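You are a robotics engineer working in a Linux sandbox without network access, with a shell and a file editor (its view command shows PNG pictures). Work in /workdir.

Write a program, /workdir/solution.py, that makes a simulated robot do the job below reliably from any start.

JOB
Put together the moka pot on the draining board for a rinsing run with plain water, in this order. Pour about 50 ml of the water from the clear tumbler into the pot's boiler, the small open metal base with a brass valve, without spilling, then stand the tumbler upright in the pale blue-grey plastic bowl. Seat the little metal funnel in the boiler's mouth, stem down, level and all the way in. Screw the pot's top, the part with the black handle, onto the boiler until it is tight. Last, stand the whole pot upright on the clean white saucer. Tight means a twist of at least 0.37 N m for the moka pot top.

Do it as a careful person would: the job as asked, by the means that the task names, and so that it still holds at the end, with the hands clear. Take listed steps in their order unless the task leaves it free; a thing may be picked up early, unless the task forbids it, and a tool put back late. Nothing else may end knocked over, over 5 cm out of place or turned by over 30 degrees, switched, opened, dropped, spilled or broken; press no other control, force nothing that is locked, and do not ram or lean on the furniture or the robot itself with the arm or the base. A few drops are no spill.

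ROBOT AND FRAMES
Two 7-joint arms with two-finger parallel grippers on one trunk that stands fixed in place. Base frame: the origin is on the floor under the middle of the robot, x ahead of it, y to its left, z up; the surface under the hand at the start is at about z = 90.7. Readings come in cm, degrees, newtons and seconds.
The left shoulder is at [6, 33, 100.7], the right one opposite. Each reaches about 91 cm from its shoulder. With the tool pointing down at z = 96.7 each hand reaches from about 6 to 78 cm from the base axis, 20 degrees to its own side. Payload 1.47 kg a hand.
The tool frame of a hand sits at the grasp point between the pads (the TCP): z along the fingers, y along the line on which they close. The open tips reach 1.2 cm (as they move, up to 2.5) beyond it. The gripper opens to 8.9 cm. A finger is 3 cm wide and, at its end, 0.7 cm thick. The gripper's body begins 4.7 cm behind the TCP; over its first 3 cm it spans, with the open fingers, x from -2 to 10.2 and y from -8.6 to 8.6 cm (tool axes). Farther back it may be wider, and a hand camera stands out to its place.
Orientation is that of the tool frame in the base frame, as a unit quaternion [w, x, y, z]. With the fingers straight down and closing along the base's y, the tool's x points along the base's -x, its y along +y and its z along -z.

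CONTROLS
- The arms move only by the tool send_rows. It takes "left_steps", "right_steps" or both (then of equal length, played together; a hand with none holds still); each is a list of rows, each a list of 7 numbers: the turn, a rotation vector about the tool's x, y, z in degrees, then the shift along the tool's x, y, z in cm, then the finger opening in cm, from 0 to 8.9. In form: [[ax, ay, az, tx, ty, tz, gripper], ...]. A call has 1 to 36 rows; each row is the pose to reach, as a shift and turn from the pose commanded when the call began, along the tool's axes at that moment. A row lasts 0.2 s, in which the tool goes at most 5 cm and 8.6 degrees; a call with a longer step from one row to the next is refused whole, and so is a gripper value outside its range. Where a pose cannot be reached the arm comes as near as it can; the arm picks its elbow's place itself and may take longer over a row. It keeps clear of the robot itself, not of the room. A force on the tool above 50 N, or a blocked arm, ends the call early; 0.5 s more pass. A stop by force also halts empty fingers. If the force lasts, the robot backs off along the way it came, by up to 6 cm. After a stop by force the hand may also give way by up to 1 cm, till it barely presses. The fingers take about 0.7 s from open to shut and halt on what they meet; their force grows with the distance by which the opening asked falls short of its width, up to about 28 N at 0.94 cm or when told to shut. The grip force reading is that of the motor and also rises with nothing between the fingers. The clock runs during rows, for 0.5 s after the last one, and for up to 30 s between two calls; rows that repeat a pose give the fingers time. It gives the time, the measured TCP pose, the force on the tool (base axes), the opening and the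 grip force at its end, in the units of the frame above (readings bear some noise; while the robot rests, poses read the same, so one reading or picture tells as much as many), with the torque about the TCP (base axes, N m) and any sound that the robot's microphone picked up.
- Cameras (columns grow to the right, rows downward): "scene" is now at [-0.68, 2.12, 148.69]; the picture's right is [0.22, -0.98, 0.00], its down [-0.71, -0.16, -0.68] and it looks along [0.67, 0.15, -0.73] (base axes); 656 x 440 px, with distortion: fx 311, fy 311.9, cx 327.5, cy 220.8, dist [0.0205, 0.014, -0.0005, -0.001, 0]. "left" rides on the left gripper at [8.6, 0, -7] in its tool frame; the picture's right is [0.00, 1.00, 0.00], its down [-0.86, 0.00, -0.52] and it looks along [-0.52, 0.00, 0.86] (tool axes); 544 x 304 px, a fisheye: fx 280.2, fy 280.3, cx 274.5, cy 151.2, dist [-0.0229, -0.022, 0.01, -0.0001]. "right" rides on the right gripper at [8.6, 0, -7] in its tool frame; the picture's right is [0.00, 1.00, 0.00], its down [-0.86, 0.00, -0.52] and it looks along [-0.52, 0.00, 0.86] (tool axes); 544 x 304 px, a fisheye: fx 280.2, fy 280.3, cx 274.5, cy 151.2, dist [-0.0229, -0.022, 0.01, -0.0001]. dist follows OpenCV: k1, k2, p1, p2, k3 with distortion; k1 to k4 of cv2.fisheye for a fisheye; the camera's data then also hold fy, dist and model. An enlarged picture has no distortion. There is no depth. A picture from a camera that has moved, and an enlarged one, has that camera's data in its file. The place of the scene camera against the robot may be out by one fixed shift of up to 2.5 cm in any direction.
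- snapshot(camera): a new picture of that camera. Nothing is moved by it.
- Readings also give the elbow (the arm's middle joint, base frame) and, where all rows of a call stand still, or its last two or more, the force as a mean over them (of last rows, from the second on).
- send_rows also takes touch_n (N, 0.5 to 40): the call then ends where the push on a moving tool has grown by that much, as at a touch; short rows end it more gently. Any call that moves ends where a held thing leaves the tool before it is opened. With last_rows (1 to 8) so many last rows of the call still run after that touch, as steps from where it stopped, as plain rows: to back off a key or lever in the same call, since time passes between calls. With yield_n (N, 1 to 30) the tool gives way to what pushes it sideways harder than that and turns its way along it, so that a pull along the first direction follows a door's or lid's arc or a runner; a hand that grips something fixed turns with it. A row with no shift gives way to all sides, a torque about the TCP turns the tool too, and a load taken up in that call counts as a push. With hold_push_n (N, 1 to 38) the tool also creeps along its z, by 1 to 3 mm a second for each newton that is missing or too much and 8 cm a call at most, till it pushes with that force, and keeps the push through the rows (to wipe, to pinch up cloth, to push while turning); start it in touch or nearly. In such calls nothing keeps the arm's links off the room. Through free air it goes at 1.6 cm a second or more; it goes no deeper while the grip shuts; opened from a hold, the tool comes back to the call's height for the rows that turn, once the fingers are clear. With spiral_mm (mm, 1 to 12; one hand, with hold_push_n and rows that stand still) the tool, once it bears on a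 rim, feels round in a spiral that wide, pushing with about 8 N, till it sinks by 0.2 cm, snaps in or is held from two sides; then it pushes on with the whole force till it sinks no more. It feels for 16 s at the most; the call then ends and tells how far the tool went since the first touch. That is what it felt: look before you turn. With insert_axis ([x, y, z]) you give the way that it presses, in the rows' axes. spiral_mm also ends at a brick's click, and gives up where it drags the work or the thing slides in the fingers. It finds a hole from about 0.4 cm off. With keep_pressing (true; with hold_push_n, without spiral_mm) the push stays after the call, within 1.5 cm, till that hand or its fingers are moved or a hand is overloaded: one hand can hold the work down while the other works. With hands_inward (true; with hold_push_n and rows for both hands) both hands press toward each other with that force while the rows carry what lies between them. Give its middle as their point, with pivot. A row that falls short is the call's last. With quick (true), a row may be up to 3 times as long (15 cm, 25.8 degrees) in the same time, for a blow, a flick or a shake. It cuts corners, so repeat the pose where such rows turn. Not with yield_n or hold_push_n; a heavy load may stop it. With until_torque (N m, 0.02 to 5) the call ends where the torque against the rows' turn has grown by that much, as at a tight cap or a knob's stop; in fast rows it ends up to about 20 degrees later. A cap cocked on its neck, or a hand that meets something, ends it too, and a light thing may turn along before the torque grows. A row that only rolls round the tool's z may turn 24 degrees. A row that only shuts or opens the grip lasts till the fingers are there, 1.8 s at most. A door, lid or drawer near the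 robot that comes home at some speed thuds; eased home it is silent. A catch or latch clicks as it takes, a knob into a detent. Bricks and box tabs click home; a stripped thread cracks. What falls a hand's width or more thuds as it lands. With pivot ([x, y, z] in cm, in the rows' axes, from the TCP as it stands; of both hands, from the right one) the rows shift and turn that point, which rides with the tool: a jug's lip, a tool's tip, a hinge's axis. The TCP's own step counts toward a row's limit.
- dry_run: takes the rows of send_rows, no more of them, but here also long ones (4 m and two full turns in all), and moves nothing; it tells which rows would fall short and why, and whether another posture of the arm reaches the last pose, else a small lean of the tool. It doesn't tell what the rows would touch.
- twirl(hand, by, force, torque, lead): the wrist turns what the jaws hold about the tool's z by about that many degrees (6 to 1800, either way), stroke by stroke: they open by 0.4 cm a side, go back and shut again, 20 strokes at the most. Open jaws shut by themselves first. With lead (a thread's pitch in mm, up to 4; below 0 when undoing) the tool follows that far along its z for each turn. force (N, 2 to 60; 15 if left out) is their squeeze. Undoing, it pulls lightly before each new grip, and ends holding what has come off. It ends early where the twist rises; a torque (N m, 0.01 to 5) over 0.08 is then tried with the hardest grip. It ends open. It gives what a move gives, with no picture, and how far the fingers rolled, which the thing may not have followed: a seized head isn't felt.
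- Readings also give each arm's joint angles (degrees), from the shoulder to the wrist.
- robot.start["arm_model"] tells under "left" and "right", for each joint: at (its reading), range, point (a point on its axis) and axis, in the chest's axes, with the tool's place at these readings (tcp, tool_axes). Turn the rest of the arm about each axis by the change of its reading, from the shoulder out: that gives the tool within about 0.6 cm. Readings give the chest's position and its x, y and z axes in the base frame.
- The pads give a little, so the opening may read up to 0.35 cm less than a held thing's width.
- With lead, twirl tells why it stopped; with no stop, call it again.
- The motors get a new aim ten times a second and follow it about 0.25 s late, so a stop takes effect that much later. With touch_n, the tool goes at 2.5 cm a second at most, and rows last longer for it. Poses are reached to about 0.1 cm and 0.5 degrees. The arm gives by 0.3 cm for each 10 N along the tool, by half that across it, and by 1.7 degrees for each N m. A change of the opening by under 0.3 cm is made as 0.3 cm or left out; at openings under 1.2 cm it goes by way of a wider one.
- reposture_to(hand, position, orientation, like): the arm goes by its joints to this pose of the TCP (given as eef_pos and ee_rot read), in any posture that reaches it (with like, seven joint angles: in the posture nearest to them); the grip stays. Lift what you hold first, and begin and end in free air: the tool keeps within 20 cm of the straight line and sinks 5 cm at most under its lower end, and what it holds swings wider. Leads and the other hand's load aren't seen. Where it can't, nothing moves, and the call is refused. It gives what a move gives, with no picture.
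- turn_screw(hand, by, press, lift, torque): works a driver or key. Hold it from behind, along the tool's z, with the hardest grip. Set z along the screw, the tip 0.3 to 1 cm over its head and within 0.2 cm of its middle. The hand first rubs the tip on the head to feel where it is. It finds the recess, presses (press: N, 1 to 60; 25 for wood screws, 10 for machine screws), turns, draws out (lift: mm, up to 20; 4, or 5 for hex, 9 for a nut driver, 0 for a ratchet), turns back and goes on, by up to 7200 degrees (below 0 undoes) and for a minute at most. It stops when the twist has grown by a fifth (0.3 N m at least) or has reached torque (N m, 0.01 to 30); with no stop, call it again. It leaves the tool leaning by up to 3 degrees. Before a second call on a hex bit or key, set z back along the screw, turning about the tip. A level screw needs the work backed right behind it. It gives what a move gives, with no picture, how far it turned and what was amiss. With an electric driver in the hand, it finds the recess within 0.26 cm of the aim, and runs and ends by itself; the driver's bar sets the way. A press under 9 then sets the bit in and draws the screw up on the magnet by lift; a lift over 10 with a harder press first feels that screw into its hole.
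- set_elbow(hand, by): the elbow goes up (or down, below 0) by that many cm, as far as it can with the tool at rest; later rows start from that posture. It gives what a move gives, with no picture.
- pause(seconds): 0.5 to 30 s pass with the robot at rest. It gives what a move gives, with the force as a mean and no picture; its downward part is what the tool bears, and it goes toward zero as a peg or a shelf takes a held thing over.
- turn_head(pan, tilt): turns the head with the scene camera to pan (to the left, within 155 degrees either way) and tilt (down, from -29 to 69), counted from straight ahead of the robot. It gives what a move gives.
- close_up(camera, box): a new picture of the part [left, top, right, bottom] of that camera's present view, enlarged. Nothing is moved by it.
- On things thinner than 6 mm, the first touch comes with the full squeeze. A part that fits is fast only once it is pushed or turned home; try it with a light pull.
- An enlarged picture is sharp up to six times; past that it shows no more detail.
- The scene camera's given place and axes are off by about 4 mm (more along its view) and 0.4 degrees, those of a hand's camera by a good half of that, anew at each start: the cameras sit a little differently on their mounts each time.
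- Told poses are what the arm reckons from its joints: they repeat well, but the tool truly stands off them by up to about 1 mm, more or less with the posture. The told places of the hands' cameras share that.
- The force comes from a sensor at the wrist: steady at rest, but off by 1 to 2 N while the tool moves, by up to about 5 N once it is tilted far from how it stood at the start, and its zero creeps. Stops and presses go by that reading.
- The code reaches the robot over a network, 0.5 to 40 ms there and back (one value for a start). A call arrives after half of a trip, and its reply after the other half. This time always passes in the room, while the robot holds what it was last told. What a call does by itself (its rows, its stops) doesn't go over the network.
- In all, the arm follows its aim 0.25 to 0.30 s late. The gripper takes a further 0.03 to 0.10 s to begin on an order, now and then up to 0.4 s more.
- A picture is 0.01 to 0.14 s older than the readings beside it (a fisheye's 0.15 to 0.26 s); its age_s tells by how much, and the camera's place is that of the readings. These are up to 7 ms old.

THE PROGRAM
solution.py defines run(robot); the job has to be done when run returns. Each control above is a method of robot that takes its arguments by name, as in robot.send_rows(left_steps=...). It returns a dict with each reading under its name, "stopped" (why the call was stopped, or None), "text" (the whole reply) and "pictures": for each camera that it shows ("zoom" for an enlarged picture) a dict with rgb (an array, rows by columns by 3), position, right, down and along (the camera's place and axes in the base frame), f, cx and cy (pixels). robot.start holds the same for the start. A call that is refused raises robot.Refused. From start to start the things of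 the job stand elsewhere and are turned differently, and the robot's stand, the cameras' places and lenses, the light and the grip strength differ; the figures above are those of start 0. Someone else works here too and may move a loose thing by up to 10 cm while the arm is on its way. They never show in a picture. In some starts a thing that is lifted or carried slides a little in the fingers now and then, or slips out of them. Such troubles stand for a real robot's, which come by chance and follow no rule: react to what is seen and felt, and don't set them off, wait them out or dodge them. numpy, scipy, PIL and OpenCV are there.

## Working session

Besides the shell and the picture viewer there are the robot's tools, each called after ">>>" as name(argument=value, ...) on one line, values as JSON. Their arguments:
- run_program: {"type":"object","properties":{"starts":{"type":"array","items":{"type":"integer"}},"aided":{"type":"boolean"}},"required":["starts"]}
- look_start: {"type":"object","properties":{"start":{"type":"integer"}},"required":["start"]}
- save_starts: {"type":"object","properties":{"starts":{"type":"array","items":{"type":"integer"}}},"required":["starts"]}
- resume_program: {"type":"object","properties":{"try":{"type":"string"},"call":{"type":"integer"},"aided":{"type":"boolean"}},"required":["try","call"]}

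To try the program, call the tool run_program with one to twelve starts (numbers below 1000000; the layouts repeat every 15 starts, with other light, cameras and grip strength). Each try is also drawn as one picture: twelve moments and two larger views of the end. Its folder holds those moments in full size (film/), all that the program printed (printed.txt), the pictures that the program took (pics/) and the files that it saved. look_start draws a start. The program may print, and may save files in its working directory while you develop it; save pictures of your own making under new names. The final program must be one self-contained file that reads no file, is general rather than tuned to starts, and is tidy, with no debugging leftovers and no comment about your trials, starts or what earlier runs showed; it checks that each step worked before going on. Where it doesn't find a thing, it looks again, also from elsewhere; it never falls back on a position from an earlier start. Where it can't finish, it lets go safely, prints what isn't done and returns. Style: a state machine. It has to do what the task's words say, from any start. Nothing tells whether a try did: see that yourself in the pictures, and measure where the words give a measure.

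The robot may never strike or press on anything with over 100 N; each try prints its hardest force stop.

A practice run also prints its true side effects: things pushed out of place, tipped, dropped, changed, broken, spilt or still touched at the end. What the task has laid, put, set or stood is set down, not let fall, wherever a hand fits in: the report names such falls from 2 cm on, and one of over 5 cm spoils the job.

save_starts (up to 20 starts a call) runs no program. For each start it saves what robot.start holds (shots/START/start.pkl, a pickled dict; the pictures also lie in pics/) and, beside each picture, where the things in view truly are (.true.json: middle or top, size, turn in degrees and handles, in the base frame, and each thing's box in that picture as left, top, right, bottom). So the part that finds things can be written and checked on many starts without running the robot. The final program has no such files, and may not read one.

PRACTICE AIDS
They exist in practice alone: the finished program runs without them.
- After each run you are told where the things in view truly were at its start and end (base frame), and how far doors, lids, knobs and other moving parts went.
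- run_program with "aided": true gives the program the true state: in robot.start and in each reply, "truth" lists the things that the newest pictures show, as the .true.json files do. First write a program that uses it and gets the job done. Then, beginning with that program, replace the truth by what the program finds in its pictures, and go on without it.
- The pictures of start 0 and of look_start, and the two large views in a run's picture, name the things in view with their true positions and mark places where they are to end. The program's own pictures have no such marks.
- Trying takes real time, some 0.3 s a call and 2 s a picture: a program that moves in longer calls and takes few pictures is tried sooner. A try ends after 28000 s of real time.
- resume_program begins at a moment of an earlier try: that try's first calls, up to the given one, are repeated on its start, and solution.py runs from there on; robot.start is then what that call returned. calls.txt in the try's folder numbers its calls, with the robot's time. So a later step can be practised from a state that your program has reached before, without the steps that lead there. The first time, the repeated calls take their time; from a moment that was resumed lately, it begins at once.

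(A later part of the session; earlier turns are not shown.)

View /tmp/o.png

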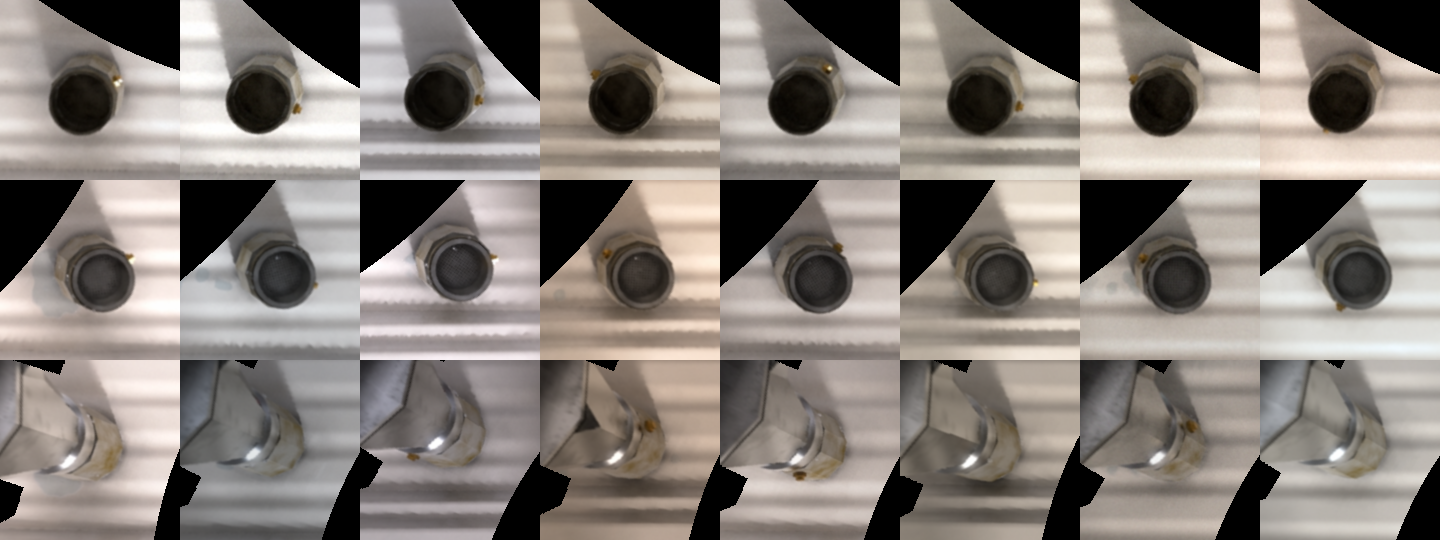

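```bash
cd /workdir/dev; ls; wc -l src/*; cat src/00_head.py src/10_motion.py
```

```text
base.py
cj.py
e1.py
e10.py
e2.py
e3.py
e4.py
e5.py
e6.py
e7.py
e8.py
e9.py
ed.py
final.sh
lay.py
logs.py
mk.sh
mont.py
nt.sh
old
plan.py
r1.py
r2.py
rs.sh
sm.sh
src
src_v6
src_v7
u.py
unwrap.py
vt.py
    5 src/00_head.py
  404 src/10_motion.py
  359 src/20_vision.py
   53 src/30_water.py
  190 src/35_eyes.py
  332 src/40_hands.py
  466 src/50_job.py
   87 src/90_aided.py
    6 src/95_run.py
   36 src/x1.py
   19 src/x2.py
   42 src/x3.py
    6 src/x4.py
    8 src/xr.py
 2013 total
"""Puts the moka pot together for a rinsing run: water, funnel, top, saucer.

Job, at the end, is the state machine. Hands plans and makes the moves that its states share, Eyes finds and measures
things with the hands' cameras, Arm drives one arm. Units are cm, degrees, newtons and ml.
"""
import copy
import math
from contextlib import suppress
from dataclasses import dataclass, field, replace

import cv2
import numpy as np
from scipy.optimize import brentq, least_squares
from scipy.spatial.transform import Rotation

UP = np.array([0.0, 0.0, 1.0])
WIDE = 8.9

# Radius and height of each thing. The base is the boiler with the funnel in it, the pot is the base with the top on.
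SIZE = {'tumbler': (3.96, 9.2), 'bowl': (7.4, 7.6), 'saucer': (7.5, 2.0), 'boiler': (3.7, 5.5),
        'funnel': (2.35, 5.1), 'base': (3.7, 5.7), 'top': (4.0, 10.25), 'pot': (4.0, 14.8)}

# How high a thing's foot is over that of what it sits in or on.
TUMBLER_SEAT, FUNNEL_SEAT, TOP_SEAT, POT_SEAT = 0.3, 0.6, 4.55, 0.7


class Trouble(Exception):
    """A step did not work out; the state machine decides how to go on."""


class Lost(Trouble):
    """A thing is not to be seen where it was."""


# ---------------------------------------------------------------- geometry

def heading(degrees):
    return np.array([math.cos(math.radians(degrees)), math.sin(math.radians(degrees)), 0.0])


def bearing(vector):
    return math.degrees(math.atan2(vector[1], vector[0]))


def wrap(degrees):
    return (degrees + 180.0) % 360.0 - 180.0


def spin(vector_degrees):
    return Rotation.from_rotvec(np.radians(vector_degrees)).as_matrix()


def swing(start, end):
    """The shortest turn from one direction to another, as a rotation vector in degrees."""
    axis = np.cross(start, end)
    length = np.linalg.norm(axis)
    return axis * math.degrees(math.atan2(length, start @ end)) / max(length, 1e-9)


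def apart(a, b):
    return math.hypot(a[0] - b[0], a[1] - b[1])


def best(options):
    """The option with the highest merit out of (merit, option) pairs, or None."""
    return max(options, key=lambda pair: pair[0])[1] if options else None


def on_board(place):
    """The point of the draining board under a place; the board falls slightly toward the sink on the left."""
    return np.array([place[0], place[1], 90.57 - 0.0075 * place[1]])


FLIP = np.diag([1.0, -1.0, -1.0])


@dataclass(frozen=True)
class Pose:
    """A tool pose: its x heads to psi, its fingers lean that way by pitch and to the left by side."""
    at: np.ndarray
    psi: float
    pitch: float = 0.0
    side: float = 0.0

    @classmethod
    def of(cls, at, axes, near):
        _, _, z, w = Rotation.from_matrix(axes @ FLIP).as_quat()
        psi = near + wrap(math.degrees(2 * math.atan2(z, w)) - near)
        side, back, _ = Rotation.from_matrix(spin(-psi * UP) @ axes @ FLIP).as_rotvec(degrees=True)
        return cls(np.array(at, float), psi, -back, side)

    @property
    def axes(self):
        return spin(self.psi * UP) @ spin([self.side, -self.pitch, 0.0]) @ FLIP

    def shifted(self, by):
        return replace(self, at=self.at + by)

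    def raised_to(self, z):
        return self.shifted(max(0.0, z - self.at[2]) * UP)

    def placing(self, point, where):
        """The pose of this attitude that brings a point of the tool frame to a place."""
        return replace(self, at=where - self.axes @ point)

    def toward(self, other, share):
        return Pose(*(a + (b - a) * share for a, b in zip(vars(self).values(), vars(other).values())))


def steps(start, goals, stride, turn=7.5, eased=False):
    """Poses from start through the goals, at most stride cm and turn degrees apart."""
    poses = []
    for goal in goals:
        angle = math.hypot(goal.psi - start.psi, goal.pitch - start.pitch, goal.side - start.side)
        count = max(np.linalg.norm(goal.at - start.at) / stride, angle / turn)
        count = max(1, math.ceil(count * (math.pi / 2 if eased else 1)))
        shares = np.arange(1, count + 1) / count
        if eased:
            shares = (1 - np.cos(math.pi * shares)) / 2
        poses += [start.toward(goal, share) for share in shares]
        start = goal
    return poses


@dataclass
class Thing:
    """Where a thing is: the middle of its foot, its own upward axis and, for the pot's top, its handle's heading."""
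    name: str
    foot: np.ndarray
    handle: float = None
    axis: np.ndarray = field(default_factory=UP.copy)

    @property
    def lies(self):
        return self.axis[2] < 0.9

    @property
    def seated(self):
        """Whether it sits in or on another thing."""
        return not self.lies and self.foot[2] > on_board(self.foot)[2] + 0.2

    @property
    def axes(self):
        return spin(swing(UP, self.axis)) @ spin((self.handle or 0.0) * UP)

    def columns(self):
        """Upright cylinders (x, y, radius, top z) that hold the thing."""
        radius, height = SIZE[self.name]
        if self.lies:
            return [(*middle[:2], radius, middle[2] + radius)
                    for middle in self.foot + np.outer([0.3 * height, 0.8 * height], self.axis)]
        columns = [(*self.foot[:2], radius, self.foot[2] + height)]
        if self.handle is not None:
            columns.append((*(self.foot + 5.2 * heading(self.handle))[:2], 1.2, self.foot[2] + height - 2.9))
        return columns


@dataclass
class Load:
    """A held thing: its foot and upward axis in the tool frame, and its handle's heading from the hand's."""
    name: str
    foot: np.ndarray
    axis: np.ndarray
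    width: float
    handle: float = None

    @classmethod
    def of(cls, thing, pose, width):
        """The load that a thing becomes when the fingers shut on it in this pose."""
        foot = pose.axes.T @ (thing.foot - pose.at) * [1, 0, 1]
        handle = None if thing.handle is None else wrap(thing.handle - pose.psi)
        return cls(thing.name, foot, pose.axes.T @ thing.axis, width, handle)

    @property
    def middle(self):
        return self.foot + SIZE[self.name][1] / 2 * self.axis

    @property
    def aslant(self):
        """Whether the hand has to lean far for the thing to be upright."""
        return self.axis[0] > 0.65

    def standing(self, foot, psi):
        """The hand's pose in which the thing stands upright at foot."""
        side, back, _ = swing(FLIP @ self.axis, UP)
        return Pose(foot, psi, -back, side).placing(self.foot, foot)

    def carried(self, pose):
        """Where the thing is with the hand in this pose."""
        handle = None if self.handle is None else pose.psi + self.handle
        return Thing(self.name, pose.at + pose.axes @ self.foot, handle)

    def balls(self):
        radius, height = SIZE[self.name]
        radius += 2.3 * (self.name in ('top', 'pot'))
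        across = np.cross(self.axis, [0.0, 1.0, 0.0])
        ring = [radius * (math.cos(a) * across + math.sin(a) * np.cross(self.axis, across))
                for a in np.linspace(0, 2 * math.pi, 12, endpoint=False)]
        return [(*(self.foot + self.axis * h + r), 0.0) for h in (0, height / 2, height) for r in ring]


def hand_balls(opening):
    """Balls (x, y, z, radius) in the tool frame that hold the hand, its camera and the wrist."""
    balls = [(0.35, 0, -7.1, 2.5), (0, 0, -15, 5.0), (0, 0, -20, 5.0), (-4.2, 0, -9.0, 1.9),
             (-4.2, 0, -10.8, 1.9), (9.05, 0, -8, 2.3), (5.5, 0, -11, 1.8), (-7.6, 0, -24.7, 5.2)]
    for side in (-1, 1):
        finger = side * (opening / 2 + 0.35)
        balls += [(x, finger, z, 0.6) for x in (-1.0, 1.0) for z in (-0.6, 1.3)]
        balls += [(0, side * (opening / 2 + 1.2), -3, 1.5), (0, side * (opening / 4 + 4.6), -6, 1.6),
                  (0.35, side * 3, -7.1, 2.5), (0, side * 2, -10.5, 3.3), (-5.4, side * 5.4, -24.7, 5.2)]
    return balls


def swept(poses, balls):
    """The middles and radii of balls that ride on the tool through these poses."""
    balls = np.array(balls, float)
    return np.concatenate([pose.at + balls[:, :3] @ pose.axes.T for pose in poses]), np.tile(balls[:, 3], len(poses))


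def intrusion(poses, balls):
    """How far the balls get into the back of the board, where a basket and other washing-up stand on the right."""
    middles, radii = swept(poses, balls)
    x, y, z = middles.T
    return max(0.0, (x + radii - np.where((y - radii < 4.0) & (z - radii < 106.5), 64.5, 74.0)).max())


def clearance(poses, balls, things):
    """The least gap between the balls and the things."""
    columns = np.array([column for thing in things for column in thing.columns()])
    if not len(columns):
        return 99.0
    middles, radii = swept(poses, balls)
    beside = np.linalg.norm(middles[:, None, :2] - columns[:, :2], axis=-1) - columns[:, 2]
    above = middles[:, None, 2] - columns[:, 3]
    gap = np.hypot(np.maximum(beside, 0), np.maximum(above, 0)) + np.minimum(np.maximum(beside, above), 0)
    return float((gap - radii[:, None]).min())


# ---------------------------------------------------------------- arms

class Link:
    """Passes calls to the robot and keeps its newest readings."""

    def __init__(self, robot):
        self.robot = robot
        self.readings = robot.start

    def __call__(self, control, **arguments):
        try:
            reply = getattr(self.robot, control)(**arguments)
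        except self.robot.Refused as refusal:
            raise Trouble(f'{control} was refused: {refusal}') from refusal
        if 'left_eef_pos' in reply:
            self.readings = reply
        return reply


class Arm:
    WRIST_BACK, WRIST_OFF = 24.7, 7.6
    LONGEST, SHORTEST = 64.0, 22.0
    ROLL = 162.0

    def __init__(self, link, side):
        self.link, self.side = link, side
        self.sign = 1 if side == 'left' else -1
        start = link.readings
        self.shoulder = (np.array(start['chest position'])
                         + np.array(start['arm_model'][side]['point'][0]) @ np.array(start['chest axes']))
        self.asked = WIDE
        self.load = self.as_taken = None

    def reading(self, name):
        return self.link.readings[f'{self.side}_{name}']

    @property
    def pose(self):
        at, (w, x, y, z) = self.reading('eef_pos'), self.reading('ee_rot')
        near = self.outward(at) + self.sign * self.reading('joint angles')[6]
        return Pose.of(at, Rotation.from_quat([x, y, z, w]).as_matrix(), near)

    def outward(self, at):
        return bearing(np.asarray(at) - self.shoulder)

    def balls(self, opening=None):
        return hand_balls(opening or self.reading('opening')) + (self.load.balls() if self.load else [])

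    def stretch(self, pose):
        """How far the wrist has to be from the shoulder."""
        along = pose.axes[:, 2]
        way = pose.at - self.WRIST_BACK * along - self.shoulder
        axial = way @ along
        return math.hypot(axial, np.linalg.norm(way - axial * along) - self.WRIST_OFF)

    def reaches(self, *poses):
        return all(self.SHORTEST <= self.stretch(pose) <= self.LONGEST
                   and abs(pose.psi - self.outward(pose.at)) <= self.ROLL + 1 for pose in poses)

    def leaned(self, pose):
        """The pose, leaning outward as far as it must to come within reach."""
        axis = np.cross(heading(self.outward(pose.at)), UP)

        def lean(degrees):
            return Pose.of(pose.at, spin(degrees * axis) @ pose.axes, pose.psi)

        if self.stretch(pose) <= self.LONGEST:
            return pose
        if self.stretch(lean(35)) > self.LONGEST:
            return lean(35)
        return lean(brentq(lambda degrees: self.stretch(lean(degrees)) - self.LONGEST, 0, 35, xtol=0.01))

    def rows(self, poses):
        start = self.pose
        back = start.axes.T
        return [[*Rotation.from_matrix(back @ pose.axes).as_rotvec(degrees=True).tolist(),
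                 *(back @ (pose.at - start.at)).tolist(), self.asked] for pose in poses]

    def send(self, rows, **options):
        """Plays rows; returns why they were stopped, or None."""
        reply = self.link('send_rows', **{self.side + '_steps': rows}, **options)
        if self.has_lost_load():
            raise Trouble(f'the {self.load.name} slipped out of the fingers')
        if 'hand out of reach' in reply['text']:
            raise Trouble(f'the {self.side} arm fell short')
        return reply['stopped']

    def can_follow(self, poses):
        return 'fall short' not in self.link('dry_run', **{self.side + '_steps': self.rows(poses)})['text']

    def raise_elbow(self):
        """Keeps the elbow high, where the forearm is clear of the counter and the wrist has its full range."""
        if self.reading('elbow')[2] < 123.0:
            self.link('set_elbow', hand=self.side, by=30.0)

    def has_lost_load(self):
        return self.load is not None and self.reading('opening') < max(self.load.width - 1.5, self.asked + 0.15)

    def follow(self, poses, **options):
        for first in range(0, len(poses), 36):
            stopped = self.send(self.rows(poses[first:first + 36]), **options)
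            if stopped:
                return stopped
        return None

    def route(self, goals, stride, eased=False):
        """Steps through the goals that lean where they must and keep within a row's limits."""
        start = self.pose
        turn = 5.0 if eased else 7.5
        return steps(start, [self.leaned(pose) for pose in steps(start, goals, stride, turn, eased)], 4.8, 8.3)

    def move(self, *goals, stride=4.0, eased=False):
        """Goes through free air to the last goal and makes sure that it has arrived."""
        goal = self.leaned(goals[-1])
        stopped = self.follow(self.route(goals, stride, eased))
        for _ in range(2):
            now = self.pose
            off = np.linalg.norm(now.at - goal.at)
            if stopped or off > 3:
                break
            if off < 0.08 and math.hypot(now.psi - goal.psi, now.pitch - goal.pitch, now.side - goal.side) < 0.45:
                return
            stopped = self.follow(steps(now, [goal], 1.0))
        if stopped or np.linalg.norm(self.pose.at - goal.at) > 0.5:
            raise Trouble(f'the {self.side} hand did not get where it was going ({stopped or "out of reach"})')

    def roll_to(self, psi, turn=20.0):
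        """Turns the hand, which points down, about its own axis."""
        by = self.pose.psi - psi
        stopped = self.send([[0, 0, float(roll), 0, 0, 0, self.asked]
                             for roll in np.linspace(0, by, math.ceil(abs(by) / turn) + 2)[1:]])
        if stopped:
            raise Trouble(f'the {self.side} hand could not turn ({stopped})')

    def screw(self, degrees, **options):
        """Turns the load about its own axis, clockwise as seen from above."""
        load = self.load
        turns = np.linspace(0, degrees, max(2, math.ceil(degrees / 8.3)) + 1)[1:, None] * -load.axis
        return self.send([[*turn.tolist(), *(load.foot - spin(turn) @ load.foot).tolist(), self.asked]
                          for turn in turns], **options)

    def feel(self, goal, stride, touch):
        """Goes toward the goal till it touches something; returns how far short it stayed."""
        stopped = self.follow(self.route([goal], stride), touch_n=touch)
        return float(np.linalg.norm(self.pose.at - goal.at)) if stopped else 0.0

    def wiggle(self, push, radius):
        """Rubs round in a widening spiral while it pushes lightly, so that a close fit can slip home."""
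        pose = self.pose
        self.follow([pose.shifted(radius * k / 36 * heading(40.0 * k)) for k in range(1, 37)], hold_push_n=push)

    def grip(self, opening):
        """Sets the fingers and returns the opening that they came to."""
        self.asked = float(opening)
        self.send([[0, 0, 0, 0, 0, 0, self.asked]] * 3)
        return self.reading('opening')

    def force(self, seconds=0.5):
        """The mean force on the tool, at rest."""
        return np.array(self.link('pause', seconds=seconds)[f'{self.side}_mean force'], float)

    def borne(self):
        return -self.force(1.0)[2]

    def take_up(self, thing):
        """Notes a thing that stands between the fingers as held."""
        self.load = self.as_taken = Load.of(thing, self.pose, self.reading('opening'))

    def slide(self):
        """How far the load has moved in the fingers since it was taken."""
        return float(np.linalg.norm(self.load.middle - self.as_taken.middle))
```

```bash
cd /workdir/dev; cat src/40_hands.py
```

```text
# ---------------------------------------------------------------- planning and handling

@dataclass(frozen=True)
class Hold:
    """How a thing is taken: the TCP's height over its foot, and the openings before, asked and expected."""
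    height: float
    before: float
    asked: float
    width: float


FROM_ABOVE = {'boiler': Hold(6.6, 7.2, 4.3, 4.95), 'base': Hold(6.6, 7.2, 4.3, 4.95),
              'funnel': Hold(6.55, 7.0, 0.0, 4.6), 'tumbler': Hold(7.8, WIDE, 0.0, 7.85),
              'top': Hold(6.0, WIDE, 0.0, 7.1), 'pot': Hold(6.0 + TOP_SEAT, WIDE, 0.0, 7.1)}

# The tumbler is poured from a grip that comes in aslant and stays a little short of its axis.
FROM_SIDE = Hold(3.5, WIDE, 0.0, 7.45)
SIDE_PITCH, SIDE_SHORT = 66.0, 1.05

# The left hand's headings in that grip, counted from straight out from its shoulder, at which its wrist stays bent.
SIDE_TURNS = np.arange(-120, -14, 5)

# Where the fingers pinch a fallen thing: how far up its axis, and where that point then is in the tool frame.
PINCH = {'funnel': (5.0, np.array([-0.7, 0.0, 1.9])), 'top': (6.9, np.array([0.7, 0.0, 1.5]))}


class Hands:
    """Both arms, what they know of the things on the board, and the moves that all steps share."""

    def __init__(self, robot):
        self.link = Link(robot)
        self.left, self.right = self.arms = Arm(self.link, 'left'), Arm(self.link, 'right')
        self.eyes = Eyes(self.link)
        self.things = {}

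    def holder(self, name):
        return next((arm for arm in self.arms if arm.load and arm.load.name == name), None)

    def besides(self, *names):
        return [thing for name, thing in self.things.items() if name not in names and not self.holder(name)]

    def sits_in(self, name, other):
        return not self.holder(name) and apart(self.things[name].foot, self.things[other].foot) < 2.0

    # ---- choosing poses

    def merit(self, arm, poses, balls, *ignored, least=0.4):
        """How good poses are: None if out of reach or too tight, else the more room the better."""
        if not arm.reaches(*poses):
            return None
        room = clearance(poses, balls, self.besides(*ignored))
        return min(room, 3.0) - 0.4 * intrusion(poses, balls) if room >= least else None

    @staticmethod
    def backed_off(pose):
        """Where an open hand comes from and goes back to."""
        return pose.shifted(-8.0 * heading(pose.psi) + 4.0 * UP if pose.pitch > 40 else 7.0 * UP)

    def way_in(self, pose):
        return [self.backed_off(pose), *steps(self.backed_off(pose), [pose], 2.5)]

    def grasp_fallen(self, arm, thing):
        """A grasp across a thing that lies, from which the hand sets it upright by leaning forward."""
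        outward = arm.outward(thing.foot)
        psi = turned = outward + wrap(bearing(thing.axis) - outward)
        if thing.handle is not None:
            roll = wrap(thing.handle - psi)
            turned += math.copysign(18.0, roll * (110.0 - abs(roll)))
        height, point = PINCH[thing.name]
        axes = spin(swing(UP, thing.axis)) @ Pose(thing.foot, turned, 62.0).axes
        grasp = Pose.of(thing.foot, axes, psi).placing(point, thing.foot + height * thing.axis)
        merit = self.merit(arm, [grasp], hand_balls(FROM_ABOVE[thing.name].before), thing.name, least=-0.8)
        return None if merit is None else grasp

    def grasp_from_above(self, arm, thing, pitch=0.0):
        if thing.lies:
            return self.grasp_fallen(arm, thing)
        hold = FROM_ABOVE[thing.name]
        at = thing.foot + hold.height * UP
        outward = arm.outward(at)
        if thing.handle is None:
            headings = np.arange(-150, 151, 15) + outward
        else:
            headings = [outward + wrap(thing.handle + turn - outward) for turn in (180, 0, 144, 216, 36, -36)]
        under = [other.name for other in self.besides() if apart(other.foot, thing.foot) < 2.0]
        options = []
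        for psi in headings:
            grasp = Pose(at, psi, pitch)
            merit = self.merit(arm, [grasp], hand_balls(hold.before), thing.name, *under)
            if merit is not None:
                spout_ahead = thing.handle is not None and abs(wrap(psi - thing.handle)) > 170
                options.append((merit + spout_ahead - abs(psi - outward) / 200, grasp))
        return best(options)

    @staticmethod
    def side_pose(foot, psi):
        return Pose(foot + FROM_SIDE.height * UP - SIDE_SHORT * heading(psi), psi, SIDE_PITCH)

    def grasp_from_side(self, thing, least=0.4):
        options = []
        for turn in SIDE_TURNS:
            grasp = self.side_pose(thing.foot, self.left.outward(thing.foot) + turn)
            merit = self.merit(self.left, self.way_in(grasp), hand_balls(WIDE), thing.name, least=least)
            if merit is not None:
                options.append((merit - abs(turn + 50) / 60, grasp))
        return best(options)

    def placement(self, arm, load, foot, *ignored):
        """The best pose in which the arm stands a load upright at foot, or None."""
        options, balls = [], hand_balls(WIDE) + load.balls()
        for turn in arm.sign * SIDE_TURNS if load.aslant else range(-150, 151, 15):
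            pose = load.standing(foot, arm.outward(foot) + turn)
            merit = self.merit(arm, self.way_in(pose), balls, *ignored)
            if merit is not None:
                options.append((merit - abs(pose.psi - arm.pose.psi) / 100, pose))
        return best(options)

    def workable(self, thing):
        """Whether both hands can work on a thing there, with room for the top's handle to go round."""
        above = thing.foot + 15.0 * UP
        return (all(arm.reaches(Pose(above, arm.outward(above))) for arm in self.arms)
                and apart(thing.foot, self.things['bowl'].foot) > 15.0)

    def free_spot(self, name, liked, fits, roomy=6.0):
        """A place within the span of the things, near the liked one, at which the named thing fits its purpose."""
        radius, spots = SIZE[name][0], []
        span = np.array([other.foot[:2] + way * (SIZE[other.name][0] - radius)
                         for other in self.things.values() for way in (-1, 1)])
        for x in np.arange(span[:, 0].min(), span[:, 0].max() + 0.1):
            for y in np.arange(span[:, 1].max(), span[:, 1].min() - 0.1, -1.0):
                foot = on_board([x, y])
                ball = [Pose(foot, 0.0)], [(0, 0, 0, radius)]
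                room = clearance(*ball, self.besides(name))
                if room > 2.0 and not intrusion(*ball):
                    spots.append((min(room, roomy) - apart(foot, liked) / 4, foot))
        for _, foot in sorted(spots, key=lambda spot: -spot[0])[:400]:
            if fits(replace(self.things[name], foot=foot)):
                return foot
        return None

    # ---- moving about

    def travel(self, arm, goal):
        """Goes to the goal, as high as the things in between ask for."""
        start, balls, things = arm.pose, arm.balls(), self.besides()
        for z in np.arange(101.5, 135.0):
            ends = start.raised_to(z), goal.raised_to(z)
            way = [arm.leaned(pose) for pose in [ends[0], *steps(ends[0], ends[1:], 2.0)]]
            if clearance(way, balls, things) >= (1.2 if arm.load else 2.0):
                break
        arm.raise_elbow()
        arm.move(*ends, goal, stride=2.5 if arm.load else 4.5, eased=arm.load is not None)
        arm.raise_elbow()

    def park(self, arm):
        """Empties a hand and sends it off to its side."""
        if arm.load:
            self.set_aside(arm)
        at = np.array([30.0, arm.sign * 50.0, 122.0])
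        if apart(arm.pose.at, at) > 1.0:
            self.travel(arm, Pose(at, -arm.sign * 10.0))

    def claim(self, arm):
        """Sends the other hand out of the way."""
        self.park(self.left if arm is self.right else self.right)

    # ---- looking

    @staticmethod
    def viewpoint(thing, psi):
        """A pose over a thing from which the hand's camera sees it past the fingers."""
        radius, height = SIZE[thing.name]
        if thing.lies:
            middle = on_board(thing.foot + 0.6 * height * thing.axis)
            return Pose(middle + (8.0 + 2 * radius) * UP - 3.5 * heading(psi), psi, 22.0)
        return Pose(thing.foot + height * thing.axis + (4.0 + 1.5 * radius) * UP - 3.5 * heading(psi), psi)

    def study(self, arm, name, view=None):
        """Measures a thing from the pose view(thing), and follows it if it has been moved; returns that pose."""
        self.claim(arm)
        for _ in range(4):
            known = self.things[name]
            pose = view(known) if view else self.viewpoint(known, arm.outward(known.foot))
            if pose is None:
                raise Trouble(f'the {arm.side} hand cannot get at the {name}')
            self.travel(arm, pose)
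            seen = self.eyes.measure(arm, known, self.besides(name))
            if seen is None:
                raise Lost(f'the {name} is not where it was')
            self.things[name] = seen
            if apart(seen.foot, known.foot) < 1.2 and Rotation.from_matrix(seen.axes.T @ known.axes).magnitude() < 0.28:
                return pose
        raise Trouble(f'the {name} is seen at ever new places')

    def confirm(self, arm, name):
        if not self.eyes.still_there(arm, self.things[name], self.besides(name)):
            raise Trouble(f'the {name} has been moved')

    # ---- taking and putting

    def close_on(self, arm, name, grasp, hold):
        """Feels its way to the grasp and shuts the fingers on the thing."""
        if not self.things[name].lies:
            self.confirm(arm, name)
        if arm.feel(grasp, 0.5, 4.0) > 0.3:
            raise Trouble(f'the hand touched something on its way to the {name}')
        arm.move(grasp)
        self.eyes.debug(arm, 'at grasp')  #D
        width = arm.grip(hold.asked)
        if abs(width - hold.width) > 0.35:
            arm.grip(hold.before)
            raise Trouble(f'the fingers met {width:.1f} cm, not the {name}')
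        arm.take_up(self.things[name])

    def lift(self, arm, by=1.5):
        arm.move(arm.pose.shifted(by * UP), stride=0.6, eased=True)
        self.eyes.debug(arm, 'lifted')  #D

    def take(self, arm, name, pitch=0.0):
        """Picks a thing up from above."""
        def view(thing):
            grasp = self.grasp_from_above(arm, thing, pitch)
            return grasp and self.viewpoint(thing, grasp.psi)

        hold = FROM_ABOVE[name]
        arm.grip(hold.before)
        psi = self.study(arm, name, view).psi
        thing = self.things[name]
        if thing.handle is not None:
            psi += wrap(10 * (thing.handle - psi)) / 10
        grasp = self.grasp_fallen(arm, thing) if thing.lies else Pose(thing.foot + hold.height * UP, psi, pitch)
        if grasp is None:
            raise Trouble(f'the {arm.side} hand cannot get at the {name}')
        arm.move(grasp.shifted(-4.5 * grasp.axes[:, 2]), stride=2.5)
        self.close_on(arm, name, grasp, hold)
        self.lift(arm)

    def handy(self, name):
        """A hand that can pick a thing up, the right one if it can; a part of the pot in the way is moved first."""
        thing = self.things[name]
        for arm in (self.right, self.left):
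            if self.grasp_from_above(arm, thing):
                return arm
        other = min(self.besides(name, 'bowl', 'saucer', 'tumbler'), key=lambda other: apart(other.foot, thing.foot))
        if apart(other.foot, thing.foot) > 12.0:
            raise Trouble(f'no hand can get at the {name}')
        self.shift(other.name, other.foot, lambda moved: apart(moved.foot, thing.foot) > 13.0 and self.workable(moved))
        return self.handy(name)

    def take_for(self, arm, name, target, pitches):
        """Picks a thing up, with the hand leaning as far as it must to stand it on the target later."""
        thing, foot = self.things[name], self.things[target].foot
        for pitch in pitches:
            grasp = self.grasp_from_above(arm, thing, pitch)
            if grasp and self.placement(arm, Load.of(thing, grasp, 0.0), foot + 5.0 * UP, name, target):
                return self.take(arm, name, pitch)
        raise Trouble(f'the {name} cannot be brought to the {target}')

    def hover(self, arm, foot, psi, height):
        """Brings the load over foot, however it sits in the fingers now; returns the pose that stands it there."""
        arm.move(arm.load.standing(foot + height * UP, psi), stride=1.5, eased=True)
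        self.eyes.check_load(arm)
        pose = arm.load.standing(foot, psi)
        arm.move(pose.shifted(height * UP), stride=1.0)
        self.eyes.debug(arm, 'hover')  #D
        return pose

    def let_go(self, arm, foot):
        """Opens the fingers and notes that the load now stands at foot."""
        load, arm.load = arm.load, None
        self.things[load.name] = Thing(load.name, foot, load.carried(arm.pose).handle)
        arm.grip(FROM_ABOVE[load.name].before)

    def draw_back(self, arm):
        """Takes an open hand off what it has stood down."""
        pose = self.backed_off(arm.pose)
        arm.move(pose, pose.shifted(6.0 * UP * (pose.pitch > 40)), stride=2.0)

    def stand(self, arm, foot, psi, on=None):
        """Lowers the load from just above till it rests at foot, and takes the hand off it."""
        pose = self.hover(arm, foot, psi, 2.2)
        if on:
            self.confirm(arm, on)
        short = arm.feel(pose.shifted(-1.0 * UP), 0.12, 2.0)
        note('lower', arm.load.name, short - 1.0)  #D
        if not 0.3 < short < 1.9:
            raise Trouble(f'the {arm.load.name} did not come to rest where it should')
        self.let_go(arm, foot)
        self.draw_back(arm)

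    def put(self, arm, foot):
        psi = (self.placement(arm, arm.load, foot) or arm.pose).psi
        self.travel(arm, arm.load.standing(foot + 2.2 * UP, psi))
        self.stand(arm, foot, psi)

    def set_aside(self, arm):
        """Stands the load down on the board, near where it was taken."""
        name = arm.load.name
        self.claim(arm)
        foot = self.free_spot(name, self.things[name].foot,
                              lambda moved: self.placement(arm, arm.load, moved.foot), roomy=3.0)
        if foot is None:
            raise Trouble(f'there is no free place for the {name}')
        self.put(arm, foot)

    def stand_up(self, name):
        """Sets a thing upright if it has fallen over."""
        if self.things[name].lies:
            arm = self.holder(name) or self.handy(name)
            if arm.load is None:
                self.take(arm, name)
                self.travel(arm, Pose(arm.pose.at + 12.0 * UP, arm.outward(arm.pose.at) - arm.sign * 50.0))
            self.set_aside(arm)

    def shift(self, name, liked, fits):
        """Stands a thing at a free place that suits better, with a hand that reaches both."""
        for pitch in (0.0, 12.0, 24.0):
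            for arm in self.arms:
                if not self.grasp_from_above(arm, self.things[name], pitch):
                    continue
                foot = self.free_spot(name, liked,
                                      lambda moved: fits(moved) and self.grasp_from_above(arm, moved, pitch))
                if foot is not None:
                    note('SHIFT', name, arm.side, pitch, self.things[name].foot, foot)  #D
                    if arm.load:
                        self.set_aside(arm)
                        return self.shift(name, liked, fits)
                    self.take(arm, name, pitch)
                    return self.put(arm, foot)
        raise Trouble(f'the {name} cannot be stood where the hands can work on it')
```

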